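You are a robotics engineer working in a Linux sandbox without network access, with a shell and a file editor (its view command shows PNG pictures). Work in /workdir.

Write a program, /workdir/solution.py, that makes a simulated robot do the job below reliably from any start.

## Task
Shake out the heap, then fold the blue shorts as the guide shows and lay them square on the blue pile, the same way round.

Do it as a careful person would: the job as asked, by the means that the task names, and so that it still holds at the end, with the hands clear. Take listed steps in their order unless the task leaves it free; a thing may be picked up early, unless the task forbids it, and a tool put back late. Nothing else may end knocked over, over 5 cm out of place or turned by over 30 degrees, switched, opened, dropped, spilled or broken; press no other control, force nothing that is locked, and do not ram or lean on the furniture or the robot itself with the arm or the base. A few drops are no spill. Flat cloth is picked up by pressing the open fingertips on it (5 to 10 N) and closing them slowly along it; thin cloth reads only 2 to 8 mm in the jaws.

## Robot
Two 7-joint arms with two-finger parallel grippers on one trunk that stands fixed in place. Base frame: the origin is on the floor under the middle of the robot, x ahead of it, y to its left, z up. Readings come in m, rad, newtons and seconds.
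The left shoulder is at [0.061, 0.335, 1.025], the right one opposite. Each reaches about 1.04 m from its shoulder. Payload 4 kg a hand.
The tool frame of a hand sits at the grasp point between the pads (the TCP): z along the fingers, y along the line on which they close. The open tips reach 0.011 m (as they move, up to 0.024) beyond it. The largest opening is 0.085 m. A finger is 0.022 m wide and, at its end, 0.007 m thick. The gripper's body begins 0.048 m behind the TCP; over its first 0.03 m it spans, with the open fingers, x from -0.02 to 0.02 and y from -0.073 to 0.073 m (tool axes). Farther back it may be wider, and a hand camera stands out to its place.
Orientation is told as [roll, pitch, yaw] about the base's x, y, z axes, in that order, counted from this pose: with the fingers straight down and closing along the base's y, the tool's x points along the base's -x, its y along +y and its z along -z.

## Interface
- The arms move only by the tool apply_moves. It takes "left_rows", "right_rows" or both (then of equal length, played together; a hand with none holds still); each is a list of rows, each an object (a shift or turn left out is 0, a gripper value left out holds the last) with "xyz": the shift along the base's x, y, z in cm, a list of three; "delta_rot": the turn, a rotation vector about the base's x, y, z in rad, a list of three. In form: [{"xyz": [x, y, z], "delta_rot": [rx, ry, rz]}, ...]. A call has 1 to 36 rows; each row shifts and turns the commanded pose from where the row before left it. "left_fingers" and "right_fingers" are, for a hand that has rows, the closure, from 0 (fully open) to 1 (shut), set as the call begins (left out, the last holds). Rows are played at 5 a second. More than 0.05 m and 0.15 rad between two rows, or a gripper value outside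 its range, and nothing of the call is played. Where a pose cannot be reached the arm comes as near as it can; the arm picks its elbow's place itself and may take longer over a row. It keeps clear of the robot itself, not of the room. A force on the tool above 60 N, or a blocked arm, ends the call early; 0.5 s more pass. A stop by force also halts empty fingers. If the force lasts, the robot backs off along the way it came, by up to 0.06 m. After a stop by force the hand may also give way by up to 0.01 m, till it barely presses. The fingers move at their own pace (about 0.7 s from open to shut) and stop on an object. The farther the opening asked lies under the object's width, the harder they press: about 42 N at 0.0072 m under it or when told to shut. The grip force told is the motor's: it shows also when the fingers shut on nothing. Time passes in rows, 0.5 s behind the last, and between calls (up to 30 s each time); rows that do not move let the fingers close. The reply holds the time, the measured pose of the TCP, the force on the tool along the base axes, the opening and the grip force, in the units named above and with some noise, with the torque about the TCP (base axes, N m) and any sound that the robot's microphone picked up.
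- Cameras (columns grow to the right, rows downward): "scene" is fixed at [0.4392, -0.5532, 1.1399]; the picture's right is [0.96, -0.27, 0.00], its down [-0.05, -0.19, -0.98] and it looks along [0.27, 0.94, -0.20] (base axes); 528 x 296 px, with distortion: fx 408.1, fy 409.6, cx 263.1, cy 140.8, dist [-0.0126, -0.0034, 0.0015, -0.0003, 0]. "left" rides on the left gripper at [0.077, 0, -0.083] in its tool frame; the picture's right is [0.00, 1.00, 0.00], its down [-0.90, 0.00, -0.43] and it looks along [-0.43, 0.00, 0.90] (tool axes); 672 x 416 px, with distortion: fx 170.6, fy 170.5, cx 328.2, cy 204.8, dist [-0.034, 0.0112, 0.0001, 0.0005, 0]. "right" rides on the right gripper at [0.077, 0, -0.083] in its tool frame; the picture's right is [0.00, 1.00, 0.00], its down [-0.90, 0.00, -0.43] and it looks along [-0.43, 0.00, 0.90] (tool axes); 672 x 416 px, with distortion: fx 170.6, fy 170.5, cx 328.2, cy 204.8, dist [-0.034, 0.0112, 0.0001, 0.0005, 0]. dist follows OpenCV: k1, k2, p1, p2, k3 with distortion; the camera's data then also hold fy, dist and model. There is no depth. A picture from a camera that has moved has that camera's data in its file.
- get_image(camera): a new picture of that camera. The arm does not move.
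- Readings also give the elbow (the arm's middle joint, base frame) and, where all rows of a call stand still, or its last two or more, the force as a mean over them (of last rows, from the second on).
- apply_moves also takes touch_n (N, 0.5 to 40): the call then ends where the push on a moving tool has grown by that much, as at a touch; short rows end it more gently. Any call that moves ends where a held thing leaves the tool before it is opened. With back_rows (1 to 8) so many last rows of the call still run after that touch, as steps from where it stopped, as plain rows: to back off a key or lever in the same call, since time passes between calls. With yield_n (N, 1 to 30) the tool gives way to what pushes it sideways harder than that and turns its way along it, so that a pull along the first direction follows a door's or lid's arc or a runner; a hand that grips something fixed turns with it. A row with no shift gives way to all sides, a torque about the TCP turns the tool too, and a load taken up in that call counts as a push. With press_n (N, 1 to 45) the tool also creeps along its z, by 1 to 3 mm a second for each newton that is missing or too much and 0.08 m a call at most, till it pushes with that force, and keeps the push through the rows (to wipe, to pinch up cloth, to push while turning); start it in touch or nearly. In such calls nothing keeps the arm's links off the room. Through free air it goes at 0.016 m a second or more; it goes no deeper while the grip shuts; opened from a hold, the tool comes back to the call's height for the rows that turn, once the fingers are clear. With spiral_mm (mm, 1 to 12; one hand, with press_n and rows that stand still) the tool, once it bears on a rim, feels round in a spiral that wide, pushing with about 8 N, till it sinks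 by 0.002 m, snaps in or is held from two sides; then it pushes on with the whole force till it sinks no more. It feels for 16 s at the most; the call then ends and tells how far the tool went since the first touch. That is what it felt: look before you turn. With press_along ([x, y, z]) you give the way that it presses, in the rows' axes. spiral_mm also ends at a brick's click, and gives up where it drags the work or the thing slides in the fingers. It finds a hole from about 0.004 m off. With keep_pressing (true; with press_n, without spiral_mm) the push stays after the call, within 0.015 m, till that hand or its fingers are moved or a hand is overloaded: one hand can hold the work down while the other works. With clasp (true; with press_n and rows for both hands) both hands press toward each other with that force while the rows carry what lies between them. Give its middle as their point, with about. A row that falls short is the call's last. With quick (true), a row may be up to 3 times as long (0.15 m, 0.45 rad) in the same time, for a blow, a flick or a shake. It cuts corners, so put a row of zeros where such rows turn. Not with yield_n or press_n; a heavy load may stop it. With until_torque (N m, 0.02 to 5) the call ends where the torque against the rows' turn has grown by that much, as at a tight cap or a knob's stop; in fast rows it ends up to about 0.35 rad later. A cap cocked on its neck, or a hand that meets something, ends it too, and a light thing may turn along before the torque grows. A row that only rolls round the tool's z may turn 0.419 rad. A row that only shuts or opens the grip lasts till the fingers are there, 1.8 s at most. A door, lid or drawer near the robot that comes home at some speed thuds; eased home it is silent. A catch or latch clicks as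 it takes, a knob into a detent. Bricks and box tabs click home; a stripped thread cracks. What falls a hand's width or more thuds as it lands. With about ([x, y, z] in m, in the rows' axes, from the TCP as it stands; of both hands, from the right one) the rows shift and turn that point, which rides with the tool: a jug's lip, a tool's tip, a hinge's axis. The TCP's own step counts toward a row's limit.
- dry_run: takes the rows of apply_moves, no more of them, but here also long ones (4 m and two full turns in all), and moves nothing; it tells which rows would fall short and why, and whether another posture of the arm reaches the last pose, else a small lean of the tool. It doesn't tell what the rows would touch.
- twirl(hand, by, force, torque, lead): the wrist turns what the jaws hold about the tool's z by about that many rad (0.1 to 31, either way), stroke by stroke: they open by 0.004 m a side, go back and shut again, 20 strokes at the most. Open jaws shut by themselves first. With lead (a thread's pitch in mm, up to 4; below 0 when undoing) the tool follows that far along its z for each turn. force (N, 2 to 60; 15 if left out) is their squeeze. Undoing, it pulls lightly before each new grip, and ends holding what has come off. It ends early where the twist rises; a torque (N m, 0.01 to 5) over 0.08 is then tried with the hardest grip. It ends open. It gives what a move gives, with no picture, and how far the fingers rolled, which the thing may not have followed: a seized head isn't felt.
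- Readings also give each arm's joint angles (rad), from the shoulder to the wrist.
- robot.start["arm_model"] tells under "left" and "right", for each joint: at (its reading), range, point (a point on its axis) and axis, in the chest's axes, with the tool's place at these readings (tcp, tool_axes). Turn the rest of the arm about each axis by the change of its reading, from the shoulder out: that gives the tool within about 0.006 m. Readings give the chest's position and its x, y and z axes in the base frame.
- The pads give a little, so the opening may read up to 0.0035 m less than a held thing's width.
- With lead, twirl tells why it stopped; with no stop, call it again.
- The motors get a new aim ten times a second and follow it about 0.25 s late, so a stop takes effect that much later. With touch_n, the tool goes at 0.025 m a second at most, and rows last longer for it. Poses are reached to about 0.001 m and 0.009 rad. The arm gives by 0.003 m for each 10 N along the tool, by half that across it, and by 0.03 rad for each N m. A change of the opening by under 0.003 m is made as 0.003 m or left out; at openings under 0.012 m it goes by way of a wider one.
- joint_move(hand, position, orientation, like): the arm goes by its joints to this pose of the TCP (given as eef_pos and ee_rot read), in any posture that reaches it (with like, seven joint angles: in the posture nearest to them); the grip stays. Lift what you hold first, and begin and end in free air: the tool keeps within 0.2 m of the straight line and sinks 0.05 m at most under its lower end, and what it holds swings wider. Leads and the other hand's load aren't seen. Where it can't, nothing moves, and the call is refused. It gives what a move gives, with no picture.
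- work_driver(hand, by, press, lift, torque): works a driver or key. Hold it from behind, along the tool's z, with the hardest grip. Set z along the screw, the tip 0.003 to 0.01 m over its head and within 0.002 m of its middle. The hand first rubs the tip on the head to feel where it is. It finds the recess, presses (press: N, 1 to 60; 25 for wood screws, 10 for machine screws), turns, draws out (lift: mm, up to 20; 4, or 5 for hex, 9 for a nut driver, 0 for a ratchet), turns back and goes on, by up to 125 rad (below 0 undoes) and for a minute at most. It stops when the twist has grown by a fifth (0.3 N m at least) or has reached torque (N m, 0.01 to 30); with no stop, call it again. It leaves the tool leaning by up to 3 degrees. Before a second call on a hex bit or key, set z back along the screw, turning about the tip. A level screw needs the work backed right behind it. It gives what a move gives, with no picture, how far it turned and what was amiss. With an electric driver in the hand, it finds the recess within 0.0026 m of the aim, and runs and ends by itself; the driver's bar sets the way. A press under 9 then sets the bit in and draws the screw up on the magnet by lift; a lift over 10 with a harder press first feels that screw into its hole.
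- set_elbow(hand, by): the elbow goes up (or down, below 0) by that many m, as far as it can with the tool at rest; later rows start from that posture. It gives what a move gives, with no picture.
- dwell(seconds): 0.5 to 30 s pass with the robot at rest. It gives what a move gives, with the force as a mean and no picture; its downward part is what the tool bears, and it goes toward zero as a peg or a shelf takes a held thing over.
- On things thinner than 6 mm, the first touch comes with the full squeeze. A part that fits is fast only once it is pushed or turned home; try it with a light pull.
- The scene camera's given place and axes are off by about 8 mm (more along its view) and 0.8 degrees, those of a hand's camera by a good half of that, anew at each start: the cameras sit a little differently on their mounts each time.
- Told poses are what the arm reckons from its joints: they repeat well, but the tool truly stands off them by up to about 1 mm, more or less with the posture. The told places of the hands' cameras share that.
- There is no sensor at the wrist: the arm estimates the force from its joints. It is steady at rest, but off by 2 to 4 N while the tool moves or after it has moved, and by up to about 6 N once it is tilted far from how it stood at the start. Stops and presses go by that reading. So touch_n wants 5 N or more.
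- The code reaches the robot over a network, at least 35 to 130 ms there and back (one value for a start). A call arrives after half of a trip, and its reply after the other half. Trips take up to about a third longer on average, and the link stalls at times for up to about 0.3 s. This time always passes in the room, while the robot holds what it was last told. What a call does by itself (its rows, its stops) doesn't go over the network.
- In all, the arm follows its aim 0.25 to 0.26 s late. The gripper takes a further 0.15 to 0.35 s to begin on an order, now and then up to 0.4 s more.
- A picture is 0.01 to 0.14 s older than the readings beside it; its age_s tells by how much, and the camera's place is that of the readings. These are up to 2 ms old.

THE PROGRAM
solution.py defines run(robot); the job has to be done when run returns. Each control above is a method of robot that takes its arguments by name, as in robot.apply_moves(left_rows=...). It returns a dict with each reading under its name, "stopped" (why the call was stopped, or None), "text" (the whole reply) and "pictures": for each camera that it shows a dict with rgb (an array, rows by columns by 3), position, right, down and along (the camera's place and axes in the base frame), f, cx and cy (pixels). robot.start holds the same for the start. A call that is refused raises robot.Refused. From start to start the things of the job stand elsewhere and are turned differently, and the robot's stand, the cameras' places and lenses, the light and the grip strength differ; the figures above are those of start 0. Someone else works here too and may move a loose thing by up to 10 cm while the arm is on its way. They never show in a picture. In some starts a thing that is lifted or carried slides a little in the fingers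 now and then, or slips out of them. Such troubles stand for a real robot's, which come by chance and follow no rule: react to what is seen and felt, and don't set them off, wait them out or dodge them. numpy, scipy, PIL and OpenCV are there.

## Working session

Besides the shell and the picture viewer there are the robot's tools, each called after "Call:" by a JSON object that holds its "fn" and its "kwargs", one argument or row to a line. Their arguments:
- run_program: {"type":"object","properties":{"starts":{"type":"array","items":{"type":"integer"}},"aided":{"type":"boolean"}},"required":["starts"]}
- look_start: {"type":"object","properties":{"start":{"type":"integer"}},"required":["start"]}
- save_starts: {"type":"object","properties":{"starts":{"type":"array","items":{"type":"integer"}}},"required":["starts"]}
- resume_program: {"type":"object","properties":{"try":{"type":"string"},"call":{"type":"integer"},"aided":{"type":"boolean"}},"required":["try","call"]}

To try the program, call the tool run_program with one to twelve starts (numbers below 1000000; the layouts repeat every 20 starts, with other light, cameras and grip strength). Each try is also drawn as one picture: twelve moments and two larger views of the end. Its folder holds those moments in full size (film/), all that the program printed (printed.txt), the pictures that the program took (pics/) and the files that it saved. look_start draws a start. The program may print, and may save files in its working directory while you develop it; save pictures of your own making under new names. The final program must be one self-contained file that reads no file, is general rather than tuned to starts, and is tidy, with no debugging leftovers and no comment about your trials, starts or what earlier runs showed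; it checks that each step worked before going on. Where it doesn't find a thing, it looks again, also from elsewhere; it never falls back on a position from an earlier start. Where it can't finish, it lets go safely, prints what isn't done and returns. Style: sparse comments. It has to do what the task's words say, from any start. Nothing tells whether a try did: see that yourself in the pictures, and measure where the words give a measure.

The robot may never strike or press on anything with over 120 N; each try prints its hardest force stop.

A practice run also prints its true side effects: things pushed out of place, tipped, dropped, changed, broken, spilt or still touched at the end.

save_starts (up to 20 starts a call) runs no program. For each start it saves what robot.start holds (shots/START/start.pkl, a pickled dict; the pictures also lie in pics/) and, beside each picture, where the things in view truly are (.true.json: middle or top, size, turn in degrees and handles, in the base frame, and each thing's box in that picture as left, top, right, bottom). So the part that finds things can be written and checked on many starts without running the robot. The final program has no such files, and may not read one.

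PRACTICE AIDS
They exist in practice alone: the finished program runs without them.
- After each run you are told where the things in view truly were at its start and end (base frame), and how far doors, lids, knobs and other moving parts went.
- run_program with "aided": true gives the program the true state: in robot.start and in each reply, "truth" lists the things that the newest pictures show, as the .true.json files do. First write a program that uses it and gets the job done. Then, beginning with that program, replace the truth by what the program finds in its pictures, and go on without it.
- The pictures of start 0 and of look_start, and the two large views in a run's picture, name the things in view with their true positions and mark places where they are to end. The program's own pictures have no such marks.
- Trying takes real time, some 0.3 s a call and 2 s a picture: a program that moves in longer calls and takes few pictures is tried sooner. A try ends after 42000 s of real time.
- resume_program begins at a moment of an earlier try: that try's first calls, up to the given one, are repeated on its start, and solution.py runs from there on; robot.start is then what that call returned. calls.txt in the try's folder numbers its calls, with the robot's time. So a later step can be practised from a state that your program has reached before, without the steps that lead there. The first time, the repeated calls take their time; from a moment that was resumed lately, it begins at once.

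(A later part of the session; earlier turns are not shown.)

```bash
cd /workdir && ls -la . src dev && cat src/a_base.py && cat src/b_see.py
```

```text
.:
total 80
drwxr-xr-x 10 agent agent  4096 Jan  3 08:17 .
drwxr-xr-x 22 root  root   4096 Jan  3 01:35 ..
drwxr-xr-x  2 agent agent  4096 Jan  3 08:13 dev
drwxr-xr-x  2 agent agent  4096 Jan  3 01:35 pics
drwxr-xr-x 46 agent agent  4096 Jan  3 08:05 runs
drwxr-xr-x 22 agent agent  4096 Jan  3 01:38 shots
-rw-r--r--  1 agent agent 39695 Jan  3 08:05 solution.py
drwxr-xr-x  2 agent agent  4096 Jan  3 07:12 src
drwxr-xr-x  2 agent agent  4096 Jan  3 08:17 src_011
drwxr-xr-x  3 agent agent  4096 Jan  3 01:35 start0
drwxr-xr-x  2 agent agent  4096 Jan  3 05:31 v

dev:
total 112
drwxr-xr-x  2 agent agent  4096 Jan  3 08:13 .
drwxr-xr-x 10 agent agent  4096 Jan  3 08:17 ..
-rw-r--r--  1 agent agent  1765 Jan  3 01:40 base.py
-rw-r--r--  1 agent agent  1108 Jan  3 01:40 e1.py
-rw-r--r--  1 agent agent  1718 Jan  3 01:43 e2.py
-rw-r--r--  1 agent agent  2923 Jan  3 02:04 e3.py
-rw-r--r--  1 agent agent   899 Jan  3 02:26 e4.py
-rw-r--r--  1 agent agent  2902 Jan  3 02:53 e5.py
-rw-r--r--  1 agent agent  3440 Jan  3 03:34 e6.py
-rw-r--r--  1 agent agent   830 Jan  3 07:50 fin.py
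-rw-r--r--  1 agent agent  1005 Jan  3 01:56 kin.py
-rw-r--r--  1 agent agent   734 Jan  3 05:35 lg.py
-rw-r--r--  1 agent agent 12194 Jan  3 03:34 lib.py
-rw-r--r--  1 agent agent    97 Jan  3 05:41 mk.sh
-rw-r--r--  1 agent agent   154 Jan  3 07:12 mkx.sh
-rw-r--r--  1 agent agent  2239 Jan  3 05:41 mock.py
-rw-r--r--  1 agent agent  1146 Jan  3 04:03 multi.py
-rw-r--r--  1 agent agent   922 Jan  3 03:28 orth.py
-rw-r--r--  1 agent agent   906 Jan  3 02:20 sheet.py
-rw-r--r--  1 agent agent  1391 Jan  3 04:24 t_band.py
-rw-r--r--  1 agent agent   725 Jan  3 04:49 t_ik.py
-rw-r--r--  1 agent agent  1085 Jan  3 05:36 t_pile.py
-rw-r--r--  1 agent agent  1990 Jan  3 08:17 t_see.py
-rw-r--r--  1 agent agent  1177 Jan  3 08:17 t_w.py
-rw-r--r--  1 agent agent  2096 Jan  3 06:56 tv.py
-rw-r--r--  1 agent agent  1628 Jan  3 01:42 viz.py

src:
total 72
drwxr-xr-x  2 agent agent  4096 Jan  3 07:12 .
drwxr-xr-x 10 agent agent  4096 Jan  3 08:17 ..
-rw-r--r--  1 agent agent  1772 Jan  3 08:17 a_base.py
-rw-r--r--  1 agent agent 10108 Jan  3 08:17 b_see.py
-rw-r--r--  1 agent agent  8179 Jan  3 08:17 c_arm.py
-rw-r--r--  1 agent agent 16616 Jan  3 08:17 d_job.py
-rw-r--r--  1 agent agent   207 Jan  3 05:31 e_run.py
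-rw-r--r--  1 agent agent  3038 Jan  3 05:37 y_dbg.py
-rw-r--r--  1 agent agent  2066 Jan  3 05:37 z_dry.py
-rw-r--r--  1 agent agent   743 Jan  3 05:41 z_exp.py
-rw-r--r--  1 agent agent  3690 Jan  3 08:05 z_pin.py
"""Shakes out a heap of shorts, folds them as the guide shows and lays them on their pile."""
import re
from functools import partial

import cv2
import numpy as np
from scipy.ndimage import gaussian_filter1d, map_coordinates, maximum_filter1d
from scipy.spatial.transform import Rotation

HANDS = ("left", "right")
OTHER = {"left": "right", "right": "left"}
SIDE = {"left": 1.0, "right": -1.0}
TABLE, PILE_TOP = 0.735, 0.767
NEAR_EDGE, RIGHT_EDGE = 0.43, -0.74
OPENING = 0.085

# A folded pair seen from above: x toward the waistband, y toward the centre seam.
FOLD_X, BAND_X = -0.139, 0.134
FOLDED = np.array([[-0.139, 0.155], [0.135, 0.160], [0.132, -0.034], [0.095, -0.036], [0.065, -0.054],
                   [0.058, -0.136], [0.04, -0.153], [-0.11, -0.142], [-0.142, -0.122]])
BAND_WIDTH = 0.038
# From the waistband to the second fold along the centre and the side seam, and the length of that fold.
SEAM_LENGTH, SIDE_LENGTH, FOLD_LENGTH = 0.256, 0.29, 0.283


class Trouble(Exception):
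    """A step did not work."""


def vec(*a):
    return np.array(a, float)


def norm(v):
    return np.linalg.norm(v, axis=-1)


def unit(v):
    return np.asarray(v, float) / (norm(v)[..., None] + 1e-12)


def way(angle):
    return np.stack([np.cos(angle), np.sin(angle)], -1)


def heading(v):
    return float(np.arctan2(v[1], v[0]))


def left_of(v):
    return np.stack([-v[..., 1], v[..., 0]], -1)


def wrap(angle):
    return (angle + np.pi) % (2 * np.pi) - np.pi


def at(xy, z):
    return vec(xy[0], xy[1], z)


def place(points, pose):
    x = way(pose[2])
    return np.asarray(points, float) @ np.array([x, left_of(x)]) + pose[:2]


def local(points, pose):
    x = way(pose[2])
    return (np.asarray(points, float) - pose[:2]) @ np.array([x, left_of(x)]).T


# ---------------------------------------------------------------- seeing

RES = 0.002
GRID = np.dstack(np.meshgrid(np.arange(0.34, 1.06, RES), np.arange(-0.86, 0.88, RES), indexing="ij"))


def project(pic, points):
    d = points - pic["position"]
    depth = d @ pic["along"]
    x, y = (d @ pic[k] / np.maximum(depth, 1e-3) for k in ("right", "down"))
    k1, k2, p1, p2, k3 = pic["dist"]
    r2 = np.minimum(x * x + y * y, 20)
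    gain = 1 + k1 * r2 + k2 * r2 ** 2 + k3 * r2 ** 3
    u = pic["f"] * (x * gain + 2 * p1 * x * y + p2 * (r2 + 2 * x * x)) + pic["cx"]
    v = pic["fy"] * (y * gain + p1 * (r2 + 2 * y * y) + 2 * p2 * x * y) + pic["cy"]
    hidden = (depth < 0.01) | (r2 > 7)
    return (np.where(hidden, -1e3, c).astype(np.float32) for c in (u, v))


def sample(image, points):
    cells = (np.asarray(points) - GRID[0, 0]) / RES
    return map_coordinates(image.astype(np.float32, copy=False), np.moveaxis(cells, -1, 0), order=1)


def disc(radius):
    n = 2 * round(radius / RES) + 1
    return cv2.getStructuringElement(cv2.MORPH_ELLIPSE, (n, n))


def fill(polygon, margin=0.0):
    mask = np.zeros(GRID.shape[:2], np.uint8)
    cv2.fillPoly(mask, [np.round((polygon - GRID[0, 0])[:, ::-1] / RES * 16).astype(np.int32)], 1, shift=4)
    return cv2.dilate(mask, disc(margin)) > 0


def area(mask):
    return np.count_nonzero(mask) * RES ** 2


def largest(mask):
    mask = cv2.morphologyEx(mask.astype(np.uint8), cv2.MORPH_OPEN, disc(0.004))
    n, labels, stats, _ = cv2.connectedComponentsWithStats(mask)
    return labels == (1 + stats[1:, 4].argmax() if n > 1 else -1)


def outline(mask):
    """The edge of a mask, counter-clockwise, a point every RES."""
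    contour = max(cv2.findContours(mask.astype(np.uint8), cv2.RETR_EXTERNAL, cv2.CHAIN_APPROX_NONE)[0], key=len)
    edge = gaussian_filter1d(contour[:, 0, ::-1] * RES + GRID[0, 0], 1.0, axis=0, mode="wrap")
    if (left_of(edge) * np.roll(edge, -1, 0)).sum() < 0:
        edge = edge[::-1]
    run = np.r_[0, np.cumsum(norm(np.diff(edge, axis=0)))]
    return np.column_stack([np.interp(np.arange(0, run[-1], RES), run, c) for c in edge.T])


def inward(mask, tip, radius=0.05):
    points = GRID[mask]
    return unit(points[norm(points - tip) < radius].mean(0) - tip)


def farthest(points, direction):
    reach = points @ direction
    ends = points[reach > reach.max() - 0.003]
    return ends[norm(ends - ends.mean(0)).argmin()]


class View:
    """Pictures from a hand at rest, redrawn as a map of the plane at height z."""

    def __init__(self, pics, z=TABLE + 0.005):
        pic = pics[-1]
        u, v = project(pic, np.dstack([GRID, np.full(GRID.shape[:2], z)]))
        rows, columns = pic["rgb"].shape[:2]
        fingers = np.clip(228 + 0.6 * (np.abs(u - pic["cx"]) - 95), 228, rows - 2)
        self.eye, self.z = pic["position"], z
        self.seen = (u > 1) & (u < columns - 2) & (v > 1) & (v < fingers)
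        rgb = np.mean([p["rgb"] for p in pics], 0, dtype=np.float32)
        red, _, blue = cv2.split(cv2.GaussianBlur(rgb, (0, 0), 0.9))
        self.blue = (cv2.remap((blue - red) / (blue + red + 15), u, v, cv2.INTER_LINEAR) > 0.07) & self.seen
        shade = cv2.GaussianBlur(cv2.remap(np.log(rgb.sum(2) + 10), u, v, cv2.INTER_CUBIC), (0, 0), 1.3)
        inside = cv2.erode(self.blue.astype(np.uint8), disc(0.008))
        self.bends = [cv2.Sobel(shade, -1, dy, 2 - dy, ksize=3) / 4 * inside for dy in range(3)]

    def behind(self, pile, margin=0.018):
        """The part of the map that the pile covers."""
        foot = place(FOLDED, pile)
        top = self.eye[:2] + (foot - self.eye[:2]) * (self.eye[2] - self.z) / (self.eye[2] - PILE_TOP)
        return fill(foot, margin) | fill(top, margin)

    def line(self, points, across):
        """How clearly a dark line passes through the points, square to across; 1 is a stitched seam."""
        xx, xy, yy = (sample(b, points) for b in self.bends)
        a, b = across[..., 0], across[..., 1]
        sharp = xx * a * a + 2 * xy * a * b + yy * b * b
        return np.clip((sharp - np.abs(xx + yy - sharp)) / 0.008, 0, 1)


def rim(view, pose):
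    """Points round the folded shape at pose, their outward normals, and how far beyond each the blue reaches."""
    corners = place(FOLDED, pose)
    sides = [(a + k * (b - a), left_of(unit(b - a))) for a, b in zip(corners, np.roll(corners, -1, 0))
             for k in np.arange(0.015, norm(b - a) - 0.012, 0.01) / norm(b - a)]
    points, normals = map(np.array, zip(*sides))
    blue = sample(view.blue, points + np.arange(-0.03, 0.04, 0.001)[:, None, None] * normals)
    return points, normals, blue.sum(0) * 0.001 - 0.03


def fit_pile(view, near=None):
    """The pose of the pile and the share of its outline that is seen there."""
    score = np.where(view.seen, view.blue * 2.0 - 1, 0).astype(np.float32)[::2, ::2]
    allowed = True if near is None else norm(GRID[::2, ::2] - near[:2]) < 0.14
    best = (-1.0, ())
    for angle in np.arange(-0.8, 0.8, 0.05):
        shape = np.zeros((131, 131), np.uint8)
        corners = place(0.96 * FOLDED, vec(0, 0, angle)) / (2 * RES) + 65
        cv2.fillPoly(shape, [np.round(corners[:, ::-1] * 16).astype(np.int32)], 1, shift=4)
        ring = cv2.dilate(shape, np.ones((9, 9))) - shape
        fit = cv2.filter2D(score, -1, shape.astype(np.float32) - ring, borderType=cv2.BORDER_CONSTANT)
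        fit = fit * allowed / (shape.sum() + ring.sum())
        i, j = np.unravel_index(fit.argmax(), fit.shape)
        best = max(best, (fit[i, j], (*GRID[2 * i, 2 * j], angle)))
    pose, grown = np.array(best[1]), -0.005
    for _ in range(5):
        points, normals, beyond = rim(view, pose)
        weight = 1 / (1 + ((beyond - grown) / 0.006) ** 2)
        terms = np.column_stack([normals, (left_of(points - pose[:2]) * normals).sum(1), np.ones(len(points))])
        *change, grown = np.linalg.lstsq(terms * weight[:, None], beyond * weight, rcond=None)[0]
        pose += change
    return pose, np.mean(np.abs(beyond - np.clip(grown, -0.012, 0.003)) < 0.007)


def find_waist(view, mask):
    """Finds the centre seam meeting the waistband's stitching along the near edge of the cloth.

    Returns the waist's pose (its middle, looking down the seam), its left and right corner, and how clear it is."""
    edge = outline(mask)
    n = len(edge)
    normal = left_of(unit(np.roll(edge, -10, 0) - np.roll(edge, 10, 0)))
    depths = np.arange(0.024, 0.057, 0.002)[:, None, None]
    band = view.line(edge + depths * normal, normal).max(0)
    beside = [np.mean([np.roll(band, side * k) for k in range(5, 50)], 0) for side in (1, -1)]
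    straight = norm(np.roll(edge, 50, 0) - np.roll(edge, -50, 0)) > 0.16
    slants = np.arange(-0.45, 0.46, 0.03)
    steps = np.arange(0.015, 0.15, 0.004)[:, None, None]
    seams = []
    for slant in slants:
        axis = normal * np.cos(slant) + left_of(normal) * np.sin(slant)
        ray = view.line(edge + BAND_WIDTH * normal + steps * axis, left_of(axis))
        seams.append((ray + maximum_filter1d(ray, 3, axis=1, mode="wrap")).mean(0) / 2 * (axis[:, 0] > 0.82))
    score = np.min([np.max(seams, 0), *beside], 0) * straight
    i = score.argmax()
    angle = heading(normal[i]) + slants[np.argmax(seams, 0)[i]]
    middle = edge[i] + BAND_WIDTH * (normal[i] - way(angle))
    bulge = ((np.roll(edge, -12, 0) + np.roll(edge, 12, 0) - 2 * edge) * normal).sum(1)
    arcs = np.arange(50, 115)
    corners = []
    for side in (-1, 1):
        where = (i + side * arcs) % n
        corners.append(edge[where[np.argmax(bulge[where] - 0.1 * np.abs(arcs * RES - 0.18))]])
    return vec(*middle, wrap(angle)), np.array(corners), score[i]


def find_hems(mask, waist):
    """Each leg's inner and outer hem corner, left leg first; no inner ones unless a gap runs up to the crotch."""
    edge = outline(mask)
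    edge = np.roll(edge, -norm(edge - waist[:2]).argmin(), 0)
    along, aside = local(edge, waist).T
    outer = [np.argmax(along + 0.8 * side * aside) for side in (1, -1)]
    between = np.arange(outer[1], outer[0])
    if len(between) < 50:
        return None, edge[outer]
    notch = between[np.argmin(along[between] + (np.abs(aside[between]) > 0.07))]
    if not (0.22 < along[notch] < 0.37 and abs(aside[notch]) < 0.05):
        return None, edge[outer]
    inner = [leg[np.argmax(along[leg] - 0.9 * side * aside[leg])]
             for side, leg in ((1, np.arange(notch, outer[0] + 1)), (-1, np.arange(outer[1], notch + 1)))]
    return edge[inner], edge[outer]


def find_fold(mask, held):
    """The ends of the second fold on the halved shorts, seam side first, or None unless leg lies on leg.

    held is the pose of the centre fold: its waist end, looking toward the hems."""
    edge = outline(mask)
    along, aside = local(edge, held).T
    middle, corner = edge[np.argmin(along + aside)], edge[np.argmin(along - 0.6 * aside)]
    ends = [edge[np.argmin(np.abs(norm(edge - start) - length) + wrong_side)]
            for start, length, wrong_side in ((middle, SEAM_LENGTH, aside > 0.1), (corner, SIDE_LENGTH, aside < 0.14))]
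    hull = cv2.contourArea(cv2.convexHull(edge.astype(np.float32)))
    sizes = norm(corner - middle), norm(ends[0] - ends[1]), np.ptp(along), area(mask) / hull
    limits = (0.14, 0.215), (0.23, 0.315), (0.40, 0.50), (0.92, 1.1)
    global SIZES; SIZES = sizes
    return np.array(ends) if all(low < size < high for size, (low, high) in zip(sizes, limits)) else None


def judge(view, pile):
    """How far the cloth on the pile sticks out beyond it, and how clearly a waistband shows in its place."""
    x, y = local(outline(largest(view.blue & fill(place(FOLDED, pile), 0.2))), pile).T
    directions = way(np.arange(8) * np.pi / 4).T
    out = ((np.column_stack([x, y]) @ directions).max(0) - (FOLDED @ directions).max(0))
    run = np.arange(0.02, 0.13, 0.004)
    band = max(view.line(place(np.column_stack([depth + slant * (run - 0.075), run]), pile), way(pile[2] - slant)).mean()
               for depth in BAND_X - BAND_WIDTH + np.arange(-0.022, 0.025, 0.002) for slant in np.arange(-0.24, 0.25, 0.03))
    return out, band
```

```bash
cd /workdir && cat src/c_arm.py && cat src/d_job.py
```

```text
# ---------------------------------------------------------------- moving

DOWN = np.diag([-1.0, 1.0, -1.0])
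UPPER_ARM, FOREARM, HAND, FINGERTIP = 0.421, 0.314, 0.31, 0.02


def shoulder(hand):
    return vec(0.06, 0.335 * SIDE[hand], 1.025)


def azimuth(hand, point):
    return heading(point[:2] - shoulder(hand)[:2])


def tipped(lean):
    """The turn that swings hanging fingers toward lean by its length."""
    return Rotation.from_rotvec([lean[1], -lean[0], 0]).as_matrix()


def tool(yaw, lean=(0, 0)):
    """Fingers down, the camera's side toward yaw, then tipped toward lean."""
    c, s = way(yaw)
    return tipped(lean) @ np.array([[c, s, 0], [s, -c, 0], [0, 0, -1]])


def tip_pose(tip, axes):
    return tip - FINGERTIP * axes[:, 2], axes


def overreach(hand, tip, axes):
    wrist = tip - (HAND + FINGERTIP) * axes[:, 2] - shoulder(hand)
    length, flat = norm(wrist), norm(wrist[:2])
    cosine = (length ** 2 + FOREARM ** 2 - UPPER_ARM ** 2) / (2 * length * FOREARM)
    pitch = np.arctan2(wrist[2], flat) - np.arccos(np.clip(cosine, -1, 1))
    forearm = at(wrist[:2] / flat * np.cos(pitch), np.sin(pitch))
    return max(0, length - 0.705) + 0.1 * max(0, np.arccos(np.clip(forearm @ axes[:, 2], -1, 1)) - 1.8)


def carry(hand, tip, yaw=None, lean=(0, 0)):
    """The pose with the fingertips at tip, tipped outward as far as the reach needs."""
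    outward = azimuth(hand, tip)
    options = [tool(outward if yaw is None else yaw, lean + extra * way(outward)) for extra in np.arange(0, 2, 0.04)]
    return tip_pose(tip, min(options, key=lambda axes: overreach(hand, tip, axes)))


def touch(hand, spot, closing, least_tilt=0.0):
    """The pose with both fingertips level on spot, closing as nearly along closing as the reach allows.

    Returns the pose, its yaw and its cost."""
    outward, best = azimuth(hand, spot), None
    for yaw in outward + np.arange(-1.6, 1.61, 0.05):
        askew = abs(wrap(2 * (yaw + np.pi / 2 - heading(closing)))) / 2
        for tilt in np.arange(least_tilt, 1.05, 0.04):
            axes = tool(yaw, tilt * way(yaw))
            short = overreach(hand, spot, axes)
            cost = askew + tilt ** 2 + 100 * short + 0.05 * abs(yaw - outward)
            if best is None or cost < best[2]:
                best = (spot - FINGERTIP * axes[:, 2] + at(0.01 * tilt * way(yaw), 0.011 * np.sin(tilt)), axes), yaw, cost
            if not short:
                break
    return best


def station(y):
    return vec(0.54, y, 1.16), tool(0, (0.2, 0))


def raised(poses, dz):
    return {hand: (p + vec(0, 0, dz), axes) for hand, (p, axes) in poses.items()}


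def both(value):
    return dict.fromkeys(HANDS, value)


def shaken(poses, times, depth=0.11):
    return [dict(leg, step=0.14) for _ in range(times) for leg in (raised(poses, -depth), poses)]


class Arms:
    def __init__(self, robot):
        self.robot, self.now = robot, robot.start
        self.holding = set()

    def pose(self, hand):
        axes = Rotation.from_euler("xyz", self.now[hand + "_ee_rot"]).as_matrix() @ DOWN
        return np.array(self.now[hand + "_eef_pos"], float), axes

    def tip(self, hand):
        p, axes = self.pose(hand)
        return p + FINGERTIP * axes[:, 2]

    def width(self, hand):
        return self.now[hand + "_gripper_width"]

    def has_cloth(self, hand):
        return 0.0008 < self.width(hand) < 0.035

    def look(self, hand, z=TABLE + 0.005, shots=1):
        return View([self.robot.get_image(camera=hand)["pictures"][hand] for _ in range(shots)], z)

    def send(self, **args):
        try:
            self.now = self.robot.apply_moves(**args)
        except self.robot.Refused as refusal:
            raise Trouble(str(refusal))
        lost = {hand for hand in self.holding if not self.has_cloth(hand)}
        self.holding -= lost
        if lost:
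            raise Trouble("the cloth left the fingers")
        if self.now["stopped"] and "touch_n" not in args:
            raise Trouble(self.now["stopped"])

    def follow(self, legs, step=0.09, gaps=None):
        """Plays legs of {hand: pose}; a leg may name its own longest step or least number of rows.

        Returns how far a hand ended from its goal."""
        legs = [leg for leg in legs if leg]
        gaps = {**dict.fromkeys(self.holding, 0.0), **(gaps or {})}
        fingers = {hand + "_fingers": 1 - gap / OPENING for hand, gap in gaps.items()}
        goals = {hand: leg[hand] for leg in legs for hand in HANDS if hand in leg}
        while legs:
            here, rows, ends = {hand: self.pose(hand) for hand in {*goals, *gaps}}, [], []
            for leg in legs:
                moves, n = {}, leg.get("rows", 1)
                for hand, (p0, axes0) in here.items():
                    p1, axes1 = here[hand] = leg.get(hand, here[hand])
                    shift, turn = moves[hand] = p1 - p0, Rotation.from_matrix(axes1 @ axes0.T).as_rotvec()
                    n = max(n, int(np.ceil(max(norm(shift) / leg.get("step", step), norm(turn) / 0.3) - 0.02)))
                if len(rows) + n > 36:
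                    break
                rows += n * [{hand: {"xyz": (100 * shift / n).tolist(), "delta_rot": (turn / n).tolist()}
                              for hand, (shift, turn) in moves.items()}]
                ends.append(len(rows))
            self.send(quick=True, **fingers, **{hand + "_rows": [row[hand] for row in rows] for hand in here})
            short = re.search(r"out of reach.*?row (\d+)", self.now["text"])
            legs = legs[1 + np.searchsorted(ends, int(short[1]) if short else len(rows)):]
        return max((norm(self.pose(hand)[0] - p) for hand, (p, _) in goals.items()), default=0.0)

    def grip(self, gaps, rows=1, **args):
        for hand, gap in gaps.items():
            args.update({hand + "_rows": [{}] * rows, hand + "_fingers": 1 - gap / OPENING})
        self.send(**args)

    def press(self, gaps, force, rows=1):
        self.grip(gaps, rows, press_n=force, press_along=[0, 0, -1])

    def pinch(self, poses, gaps, force=8):
        """Presses the open fingertips on the cloth and closes them along it."""
        legs = [raised(poses, 0.07), dict(raised(poses, 0.02), step=0.05), dict(raised(poses, 0.002), step=0.018)]
        if self.follow(legs, gaps=gaps) > 0.02:
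            raise Trouble("a hand did not get to the cloth")
        self.press(gaps, force, rows=2)
        self.press(dict.fromkeys(poses, 0.0), force)
        self.holding |= {hand for hand in poses if self.has_cloth(hand)}
        if not self.holding >= set(poses):
            raise Trouble("a pinch caught no cloth")

    def tauten(self, span):
        """Draws the hands apart to span, or till the cloth pulls."""
        apart = self.tip("left") - self.tip("right")
        n = int(min(span - norm(apart), 0.06) / 0.006)
        if n > 0:
            self.send(touch_n=6, **{h + "_rows": [{"xyz": (0.3 * SIDE[h] * unit(apart)).tolist()}] * n for h in HANDS})
        return norm(self.tip("left") - self.tip("right"))

    def let_go(self, gaps, force=0):
        """Opens the fingers, with a force so as to spread the pinch out again; returns the legs that draw them clear."""
        self.holding -= set(gaps)
        self.press(gaps, force) if force else self.grip(gaps)
        back = {hand: (p - 0.025 * axes[:, 2], axes) for hand in gaps for p, axes in [self.pose(hand)]}
        return [dict(raised(back, 0.005), step=0.02), raised(back, 0.09)]

    def is_tangled(self, hand):
        q = self.now[hand + "_joint angles"]
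        return abs(q[2]) > 1.3 or abs(q[4]) > 1.5 or abs(q[6]) > 2.0

    def untangle(self, hand, pose):
        """Brings an empty hand to pose in the arm's plain posture."""
        swing = SIDE[hand] * azimuth(hand, pose[0])
        try:
            self.now = self.robot.joint_move(
                hand=hand, position=pose[0].tolist(), like=[-swing, 0.35, 0, 1.2, 0, 1.4, swing],
                orientation=Rotation.from_matrix(pose[1] @ DOWN).as_euler("xyz").tolist())
        except self.robot.Refused:
            twist = SIDE[hand] * self.now[hand + "_joint angles"][6]
            self.follow([{hand: (pose[0], tool(-twist / 2))}, {hand: pose}])


# ---------------------------------------------------------------- the job

V = {"waist": "b", "mid": 0.75}


class Job:
    """Each step acts, looks at what came of it and returns the step that is due next."""

    def __init__(self, robot):
        self.arms = Arms(robot)
        self.pile = self.view = self.mask = None
        self.hangs = self.spreads = 0
        self.laid = 0
        self.lack = "the shorts are not on the pile"

    def note(self, *a):
        pass

    def find_pile(self, hand):
        for near in (self.pile, None):
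            pose, fit = fit_pile(self.arms.look(hand, PILE_TOP - 0.007), near)
            self.note("pile", pose, fit)
            if fit > 0.6:
                self.pile = pose
                return True
        return False

    def look(self, hand, shots=1):
        self.view = self.arms.look(hand, shots=shots)
        self.mask = largest(self.view.blue & ~self.view.behind(self.pile) & (GRID[..., 0] < 1.0))
        return area(self.mask) > 0.012

    def stand_back(self, legs=()):
        self.arms.follow(legs)
        stations = {"left": station(self.pile[1] + 0.03), "right": station(-0.42)}
        self.arms.follow([stations], gaps=both(OPENING))
        for hand in filter(self.arms.is_tangled, HANDS):
            self.arms.untangle(hand, stations[hand])

    def survey(self, legs=()):
        """Takes both hands up, and looks at the pile and at the table to the right of it."""
        self.stand_back(legs)
        self.find_pile("left")
        found = self.look("right", shots=2)
        self.note("survey", area(self.mask))
        return found

    def spot(self, xy):
        on_pile = sample(fill(place(FOLDED, self.pile), 0.03), [xy])[0] > 0.5
        return at(xy, (PILE_TOP if on_pile else TABLE) + 0.004)

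    def lane(self):
        """The middle of the free table to the right of the pile."""
        return np.clip(place(FOLDED, self.pile)[:, 1].min() - 0.28, -0.44, -0.36)

    def lifted(self):
        return {h: carry(h, self.arms.tip(h) + vec(0, 0, 0.12)) for h in HANDS if self.arms.tip(h)[2] < 0.88}

    def at_tip(self, hand, tip, inset, rise=0.0):
        direction = inward(self.mask, tip)
        return touch(hand, self.spot(tip + inset * direction) + vec(0, 0, rise), left_of(direction))[0]

    def begin(self):
        self.arms.untangle("left", station(0.45))
        self.arms.untangle("right", station(0.0))
        for y in (0.0, -0.25, 0.12):
            self.arms.follow([{"right": station(y)}])
            if self.find_pile("right"):
                return self.pick_up
        raise Trouble("the pile is not to be seen")

    def recover(self):
        if self.pile is None:
            return self.begin
        if self.arms.holding:
            return self.shake_out
        return self.decide() if self.survey([self.lifted()]) else self.pick_up

    def pick_up(self):
        """Finds the shorts wherever they lie and takes them by an outer tip."""
        self.arms.follow([self.lifted(), {h: station(0.42 * SIDE[h]) for h in HANDS}], gaps=both(OPENING))
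        for hand in HANDS:
            if self.look(hand) and SIDE[hand] * (GRID[self.mask].mean(0)[1] - self.pile[1]) > 0:
                points = GRID[self.mask]
                toward = unit(shoulder(OTHER[hand])[:2] - points.mean(0))
                tip = farthest(points[(points[:, 0] > NEAR_EDGE + 0.01) | (points[:, 0] == points[:, 0].max())], toward)
                self.note("heap", hand, tip)
                self.arms.pinch({hand: self.at_tip(hand, tip, 0.03, rise=0.008)}, {hand: 0.05})
                return self.shake_out
        return self.take_off_pile

    def take_off_pile(self):
        spot = at(place([0.1, 0.02], self.pile), PILE_TOP + 0.02)
        self.stand_back([self.lifted()])
        self.arms.follow([{"left": station(0.45)}])
        self.arms.pinch({"right": touch("right", spot, left_of(way(self.pile[2])))[0]}, {"right": 0.035}, force=6)
        self.lack = "the shorts are not on the pile"
        return self.shake_out

    def trail(self, hand):
        """Shakes the shorts from one hand, draws them along the table and takes their far end in the other."""
        arms, free, side = self.arms, OTHER[hand], SIDE[hand]
        if free in arms.holding:
            arms.let_go({free: 0.06})
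        here, y = arms.tip(hand)[:2], self.pile[1]
        over, start = vec(0.58, y + 0.33 * side), vec(0.52, y + 0.11 * side, 1.42)
        end = vec(0.72, 0.71, 0.93) if side > 0 else vec(0.88, -0.68, 0.93)
        hang = {hand: carry(hand, at(over, 1.5))}
        rising = [{hand: carry(hand, at(here + k * (over - here), z))} for k, z in ((0.1, 1.25), (0.5, 1.47))]
        rising[0][free] = carry(free, vec(0.62, -0.62 * side, 1.12))
        arms.follow([self.lifted(), *rising, hang, *shaken(hang, 3), {hand: carry(hand, start)}, {"rows": 2},
                     *({hand: carry(hand, start + k * (end - start)), "step": 0.07} for k in (0.5, 1))], gaps={free: OPENING})
        eye = vec(0.46, y + 0.2 * side, 1.04), tool(0.6 * side, 0.5 * way(0.6 * side))
        for rise in (0.0, 0.08, 0.16):
            arms.follow([{hand: carry(hand, end + vec(0, 0, rise)), free: eye}])
            if self.look(free):
                tip = farthest(GRID[self.mask], unit(start - end)[:2])
                if not sample(self.view.behind(self.pile, 0.03), [tip])[0]:
                    break
        else:
            raise Trouble("the trailing end is not to be seen")
        self.note("trailed", tip, rise)
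        arms.pinch({free: self.at_tip(free, tip, 0.018)}, {free: 0.045})

    def shake_out(self):
        """Passes the shorts from hand to hand, each time by their lowest tip, and hangs them between the last two."""
        arms = self.arms
        for hand in HANDS if "right" not in arms.holding else ["right"]:
            self.trail(hand)
        self.hangs = 0
        held = arms.tip("right")
        span = norm(held - arms.tip("left")) + 0.25 * (held[2] - TABLE) - 0.01
        return self.hang(span, {**self.lifted(), "right": carry("right", held + vec(-0.14, 0.06, 0.12))})

    def hang_by(self, tips):
        tips = dict(zip(HANDS, sorted(tips, key=lambda p: 0.3 * p[0] * 0 - p[1])))
        self.note("tips", tips)
        self.arms.pinch({h: self.at_tip(h, tips[h], 0.028) for h in HANDS}, both(0.05))
        return self.hang(norm(self.arms.tip("left") - self.arms.tip("right")), self.lifted())

    def hang(self, span, first):
        """Shakes the shorts between both hands and draws them up over the table's edge."""
        span, middle = np.clip(span, 0.4, 0.55), self.lane()
        self.hangs, self.spreads = self.hangs + 1, 0

        def pair(x, z, lean=0.4):
            return {h: carry(h, vec(x, middle + SIDE[h] * span / 2, z), lean=(lean, 0)) for h in HANDS}

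        hang = pair(0.56, 1.32)
        self.arms.follow([first, hang, *shaken(hang, 3), pair(0.35, 1.25, 0.1), {"rows": 2}, pair(0.35, 0.99, 0.1)])
        self.arms.follow([pair(0.64, 0.96), pair(0.85, 0.775)], step=0.06)
        return self.decide() if self.survey(self.arms.let_go(both(0.04))) else self.pick_up

    def decide(self):
        """Tells from the look of the shorts what they need next."""
        points = GRID[self.mask]
        waist, corners, clear = find_waist(self.view, self.mask)
        if clear > 0.6:
            inner, outer = find_hems(self.mask, waist)
            ends = local(corners, waist)
            whole = np.ptp(ends[:, 1]) > 0.335 and np.ptp([0, *ends[:, 0]]) < 0.04
            self.note("waist", waist, clear, ends, whole, None if inner is None else local(inner, waist), local(outer, waist))
            if whole and self.spreads and self.lies_flat(waist, inner, outer):
                return partial(self.fold_legs, waist, inner)
            if self.spreads < (3 if whole else self.hangs > 1):
                return partial(self.spread, waist, corners)
            tips = outer
        elif self.spreads:
            tips = [farthest(points, way(0.8 * side)) for side in (1, -1)]
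        else:
            side = np.sign(points[points[:, 0] < points[:, 0].min() + 0.06, 1].mean() - np.ptp(points[:, 1]) / 2 - points[:, 1].min()) or 1
            tips = [farthest(points[points[:, 0] > NEAR_EDGE], vec(-1, 0.5 * side)), farthest(points, way(-1.0 * side))]
        self.note("nowaist", clear)
        if self.hangs >= 3 or area(self.mask) < 0.11 or norm(tips[0] - tips[1]) < 0.4:
            return self.pick_up
        return partial(self.hang_by, tips)

    def lies_flat(self, waist, inner, outer):
        if inner is None or norm(inner[0] - inner[1]) > 0.062:
            return False
        along, aside = local([*inner, *outer], waist).T
        return along[:2].min() > 0.39 and along[2:].min() > 0.405 and np.abs(aside[2:]).min() > 0.22

    def spread(self, waist, corners):
        """Takes the waistband by its ends, shakes the shorts and lays them out with the legs pointing away."""
        arms, middle = self.arms, self.lane()
        self.spreads += 1
        along, across = way(waist[2]), left_of(way(waist[2]))
        closing, inset, yaw = (across, vec(0.016, 0.034), 0.0) if V["waist"] == "c" else (along, vec(0.022, 0.018), -np.pi / 2)
        spots = {h: corner + inset[0] * along - SIDE[h] * inset[1] * across for h, corner in zip(HANDS, corners)}
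        arms.pinch({h: touch(h, self.spot(spots[h]), closing)[0] for h in HANDS}, both(0.045), force=9)
        span = np.clip(norm(spots["left"] - spots["right"]) + 0.003 - 0.04 * (V["waist"] == "c"), 0.25, 0.335)

        def pair(x, z, dy=0.0, lean=0.5, **leg):
            return {**{h: carry(h, vec(x, middle + dy + SIDE[h] * span / 2, z), yaw, (lean, 0)) for h in HANDS}, **leg}

        hang = pair(0.6, 1.36)
        reach = 0.05 + 0.5 * (-0.38 - middle)
        last = {"a": pair(0.49, TABLE + 0.02, step=0.05)}.get(V["waist"], pair(0.48, TABLE + 0.012, lean=0.0, step=0.04))
        arms.follow([raised({h: arms.pose(h) for h in HANDS}, 0.06), pair(0.6, 1.1), hang, *shaken(hang, 2), pair(0.6, 1.3, rows=3),
                     pair(0.86, 1.25, reach, rows=3), pair(0.86, 1.14, reach, step=0.14), pair(0.67, 0.94, 0.02, step=0.05), last])
        return self.decide() if self.survey(arms.let_go(both(0.045), force=0 if V["waist"] == "a" else 4)) else self.pick_up

    def fold_legs(self, waist, inner):
        """Lifts the shorts by their centre line, so that leg hangs on leg, and lays them down beside the pile."""
        arms = self.arms
        axis = unit(inner.mean(0) - waist[:2])
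        spots = {"left": waist[:2] + 0.024 * axis, "right": inner.mean(0) - 0.022 * axis}
        gaps = {"left": 0.06, "right": min(OPENING, norm(inner[0] - inner[1]) + 0.045)}
        closing = {"left": way(V["mid"]), "right": left_of(axis)}
        grips = {h: touch(h, self.spot(spots[h]), closing[h], V.get("tilt", 0.7) if h == "left" else 0.55) for h in HANDS}
        self.note("fold1", spots, gaps, [g[1:] for g in grips.values()])
        arms.pinch({h: g[0] for h, g in grips.items()}, gaps, force=10)
        if min(map(arms.width, HANDS)) < 0.003:
            return self.decide() if self.survey(arms.let_go(gaps, force=4)) else self.pick_up
        span = norm(spots["left"] - spots["right"]) + 0.008 - gaps["left"] / 2 * abs(left_of(way(grips["left"][1])) @ axis)
        begin, finish = heading(-axis) % (2 * np.pi), 0.7
        end = vec(0.77, -0.22)
        end[1] += np.clip((((place(FOLDED, self.pile) - end) @ left_of(way(finish))).min() - 0.06) / np.cos(finish), -0.05, 0.12)
        travel = np.clip(1.0 - norm(end - shoulder("left")[:2]), 0.1, 0.2)

        def line(tip, angle, hem_z, leans=(0.7, 0.55), **leg):
            hem = at(tip[:2] - np.sqrt(span ** 2 - (hem_z - tip[2]) ** 2) * way(angle), hem_z)
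            done = np.clip((begin - angle) / (begin - finish), 0, 1)
            for h, p, lean in zip(HANDS, (tip, hem), leans):
                yaw = grips[h][1]
                leg[h] = carry(h, p, yaw + done * (finish - np.pi - yaw), lean * way(yaw + done * (finish - np.pi / 2 - yaw)))
            return leg

        def landing(k):
            tip = end + k * travel * way(-0.95)
            hem = end - span * way(finish) + k * 0.38 * way(-0.75)
            return line(at(tip, TABLE + 0.02 + 0.17 * k), heading(tip - hem), TABLE + 0.018 + 0.29 * k, (0.95, 0.45), step=0.05)

        hang = line(vec(0.62, -0.18, 1.12), 2.0, 1.12)
        arms.follow([line(at(spots["left"] + vec(0, 0.05), 0.83), begin - 0.12, 0.87, step=0.05),
                     line(vec(0.51, -0.24, 1.0), 2.7, 1.08), hang, *shaken(hang, 2, 0.06)])
        self.note("hang1")
        arms.follow([line(vec(0.74, -0.2, 1.03), 1.5, 1.09), landing(1), {"rows": 1}, landing(0.5), landing(0)])
        held = vec(*place([0.024, 0.02], vec(*arms.tip("left")[:2], finish)), finish + np.pi)
        return partial(self.fold_onto_pile, held) if self.survey(arms.let_go(both(0.03))) else self.pick_up

    def fold_onto_pile(self, held, gap=0.075):
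        """Lifts the halved shorts by the line of the second fold and lays them on the pile, waistband on top."""
        arms = self.arms
        ends = find_fold(self.mask, held)
        self.note("fold2", held, ends, SIZES)
        if ends is None:
            return self.pick_up
        across = unit(ends[0] - ends[1])
        lying = vec(*ends.mean(0), heading(-left_of(across)))
        spots = {h: end - 0.03 * SIDE[h] * across for h, end in zip(HANDS, ends)}
        arms.pinch({h: touch(h, self.spot(spots[h]), way(lying[2]))[0] for h in HANDS}, both(gap), force=10)
        if min(map(arms.width, HANDS)) < 0.0055:
            found = self.survey(arms.let_go(both(gap), force=4))
            return partial(self.fold_onto_pile, held, OPENING) if found and gap < OPENING else self.pick_up
        span = norm(spots["left"] - spots["right"]) + 0.004

        def pair(pose, x, z, roll, inward=0.0, **leg):
            for h in HANDS:
                yaw = pose[2] - np.pi / 2
                axes = tipped(roll * way(pose[2])) @ tool(yaw, inward * SIDE[h] * way(yaw))
                tip = at(place([x, 0.005 + SIDE[h] * span / 2], pose), z)
                leg[h] = carry(h, tip, yaw, roll * way(pose[2])) if overreach(h, tip, axes) else tip_pose(tip, axes)
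            return leg

        hang = pair(lying, 0.0, 1.08, 0.0)
        arms.follow([pair(lying, 0.0, 0.85, 0.0, step=0.04), hang], step=0.07)
        span = arms.tauten(FOLD_LENGTH - 0.06 + 0.006)
        hang = pair(lying, 0.0, 1.08, 0.0)
        arms.follow([*shaken(hang, 1, 0.05), pair(self.pile, 0.1, 1.08, 0.3, 0.3)], step=0.07)
        self.note("hang2", span, [arms.width(h) * 1000 for h in HANDS])
        if min(map(arms.width, HANDS)) < 0.0048:
            raise Trouble("a leg dropped out of the fingers")
        x0, x1, z0, z1 = BAND_X + 0.04, FOLD_X + gap / 2 - 0.012, PILE_TOP + 0.235, PILE_TOP + 0.018
        miss = arms.follow([pair(self.pile, x0, z0 + 0.03, 0.3, 0.3), {"rows": 2},
                            *(pair(self.pile, x0 + k * (x1 - x0), z0 + k * (z1 - z0), 0.3 + 0.75 * k, 0.3) for k in (0, 0.5, 1))], step=0.035)
        self.note("laid2", miss)
        arms.let_go(both(0.028))
        self.laid += 1
        self.lack = "the shorts lie on the pile, but not neatly"
        arms.follow([pair(self.pile, x1 - 0.045, z1 + 0.005, 1.05, 0.3, step=0.02), pair(self.pile, x1 - 0.03, z1 + 0.1, 0.7, 0.3),
                     pair(self.pile, x1 + 0.05, z1 + 0.16, 0.1)])
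        return self.smooth

    def inspect(self):
        self.stand_back([self.lifted()])
        out, band = judge(self.arms.look("left", PILE_TOP + 0.006, shots=2), self.pile)
        self.note("placed", out, band)
        return out[::2].max(), band

    def smooth(self):
        """Pats down what the pinches left standing, and checks the result."""
        arms = self.arms
        pats = (([0.122, 0.146], [0.035, -0.135]), ([-0.122, 0.13], [0.124, -0.022]), ([-0.04, 0.135], [0.124, 0.002]),
                ([0.035, 0.14], [-0.122, -0.115]), ([-0.122, 0.05], [-0.04, -0.12]))
        arms.follow([{h: carry(h, at(place([-0.05, 0.15 * SIDE[h]], self.pile), 0.93)) for h in HANDS}], gaps=both(0.0))
        for spots in pats:
            poses = {h: carry(h, at(place(p, self.pile), PILE_TOP + 0.012), None, 0.35 * way(-1.2 * SIDE[h])) for h, p in zip(HANDS, spots)}
            arms.follow([raised(poses, 0.06), dict(poses, step=0.025), {"rows": 2}, dict(raised(poses, 0.06), step=0.04)])
        out, band = self.inspect()
        if out < 0.02 and band > 0.5:
            self.lack = None
        return self.take_off_pile if self.lack and self.laid < 3 else None
```

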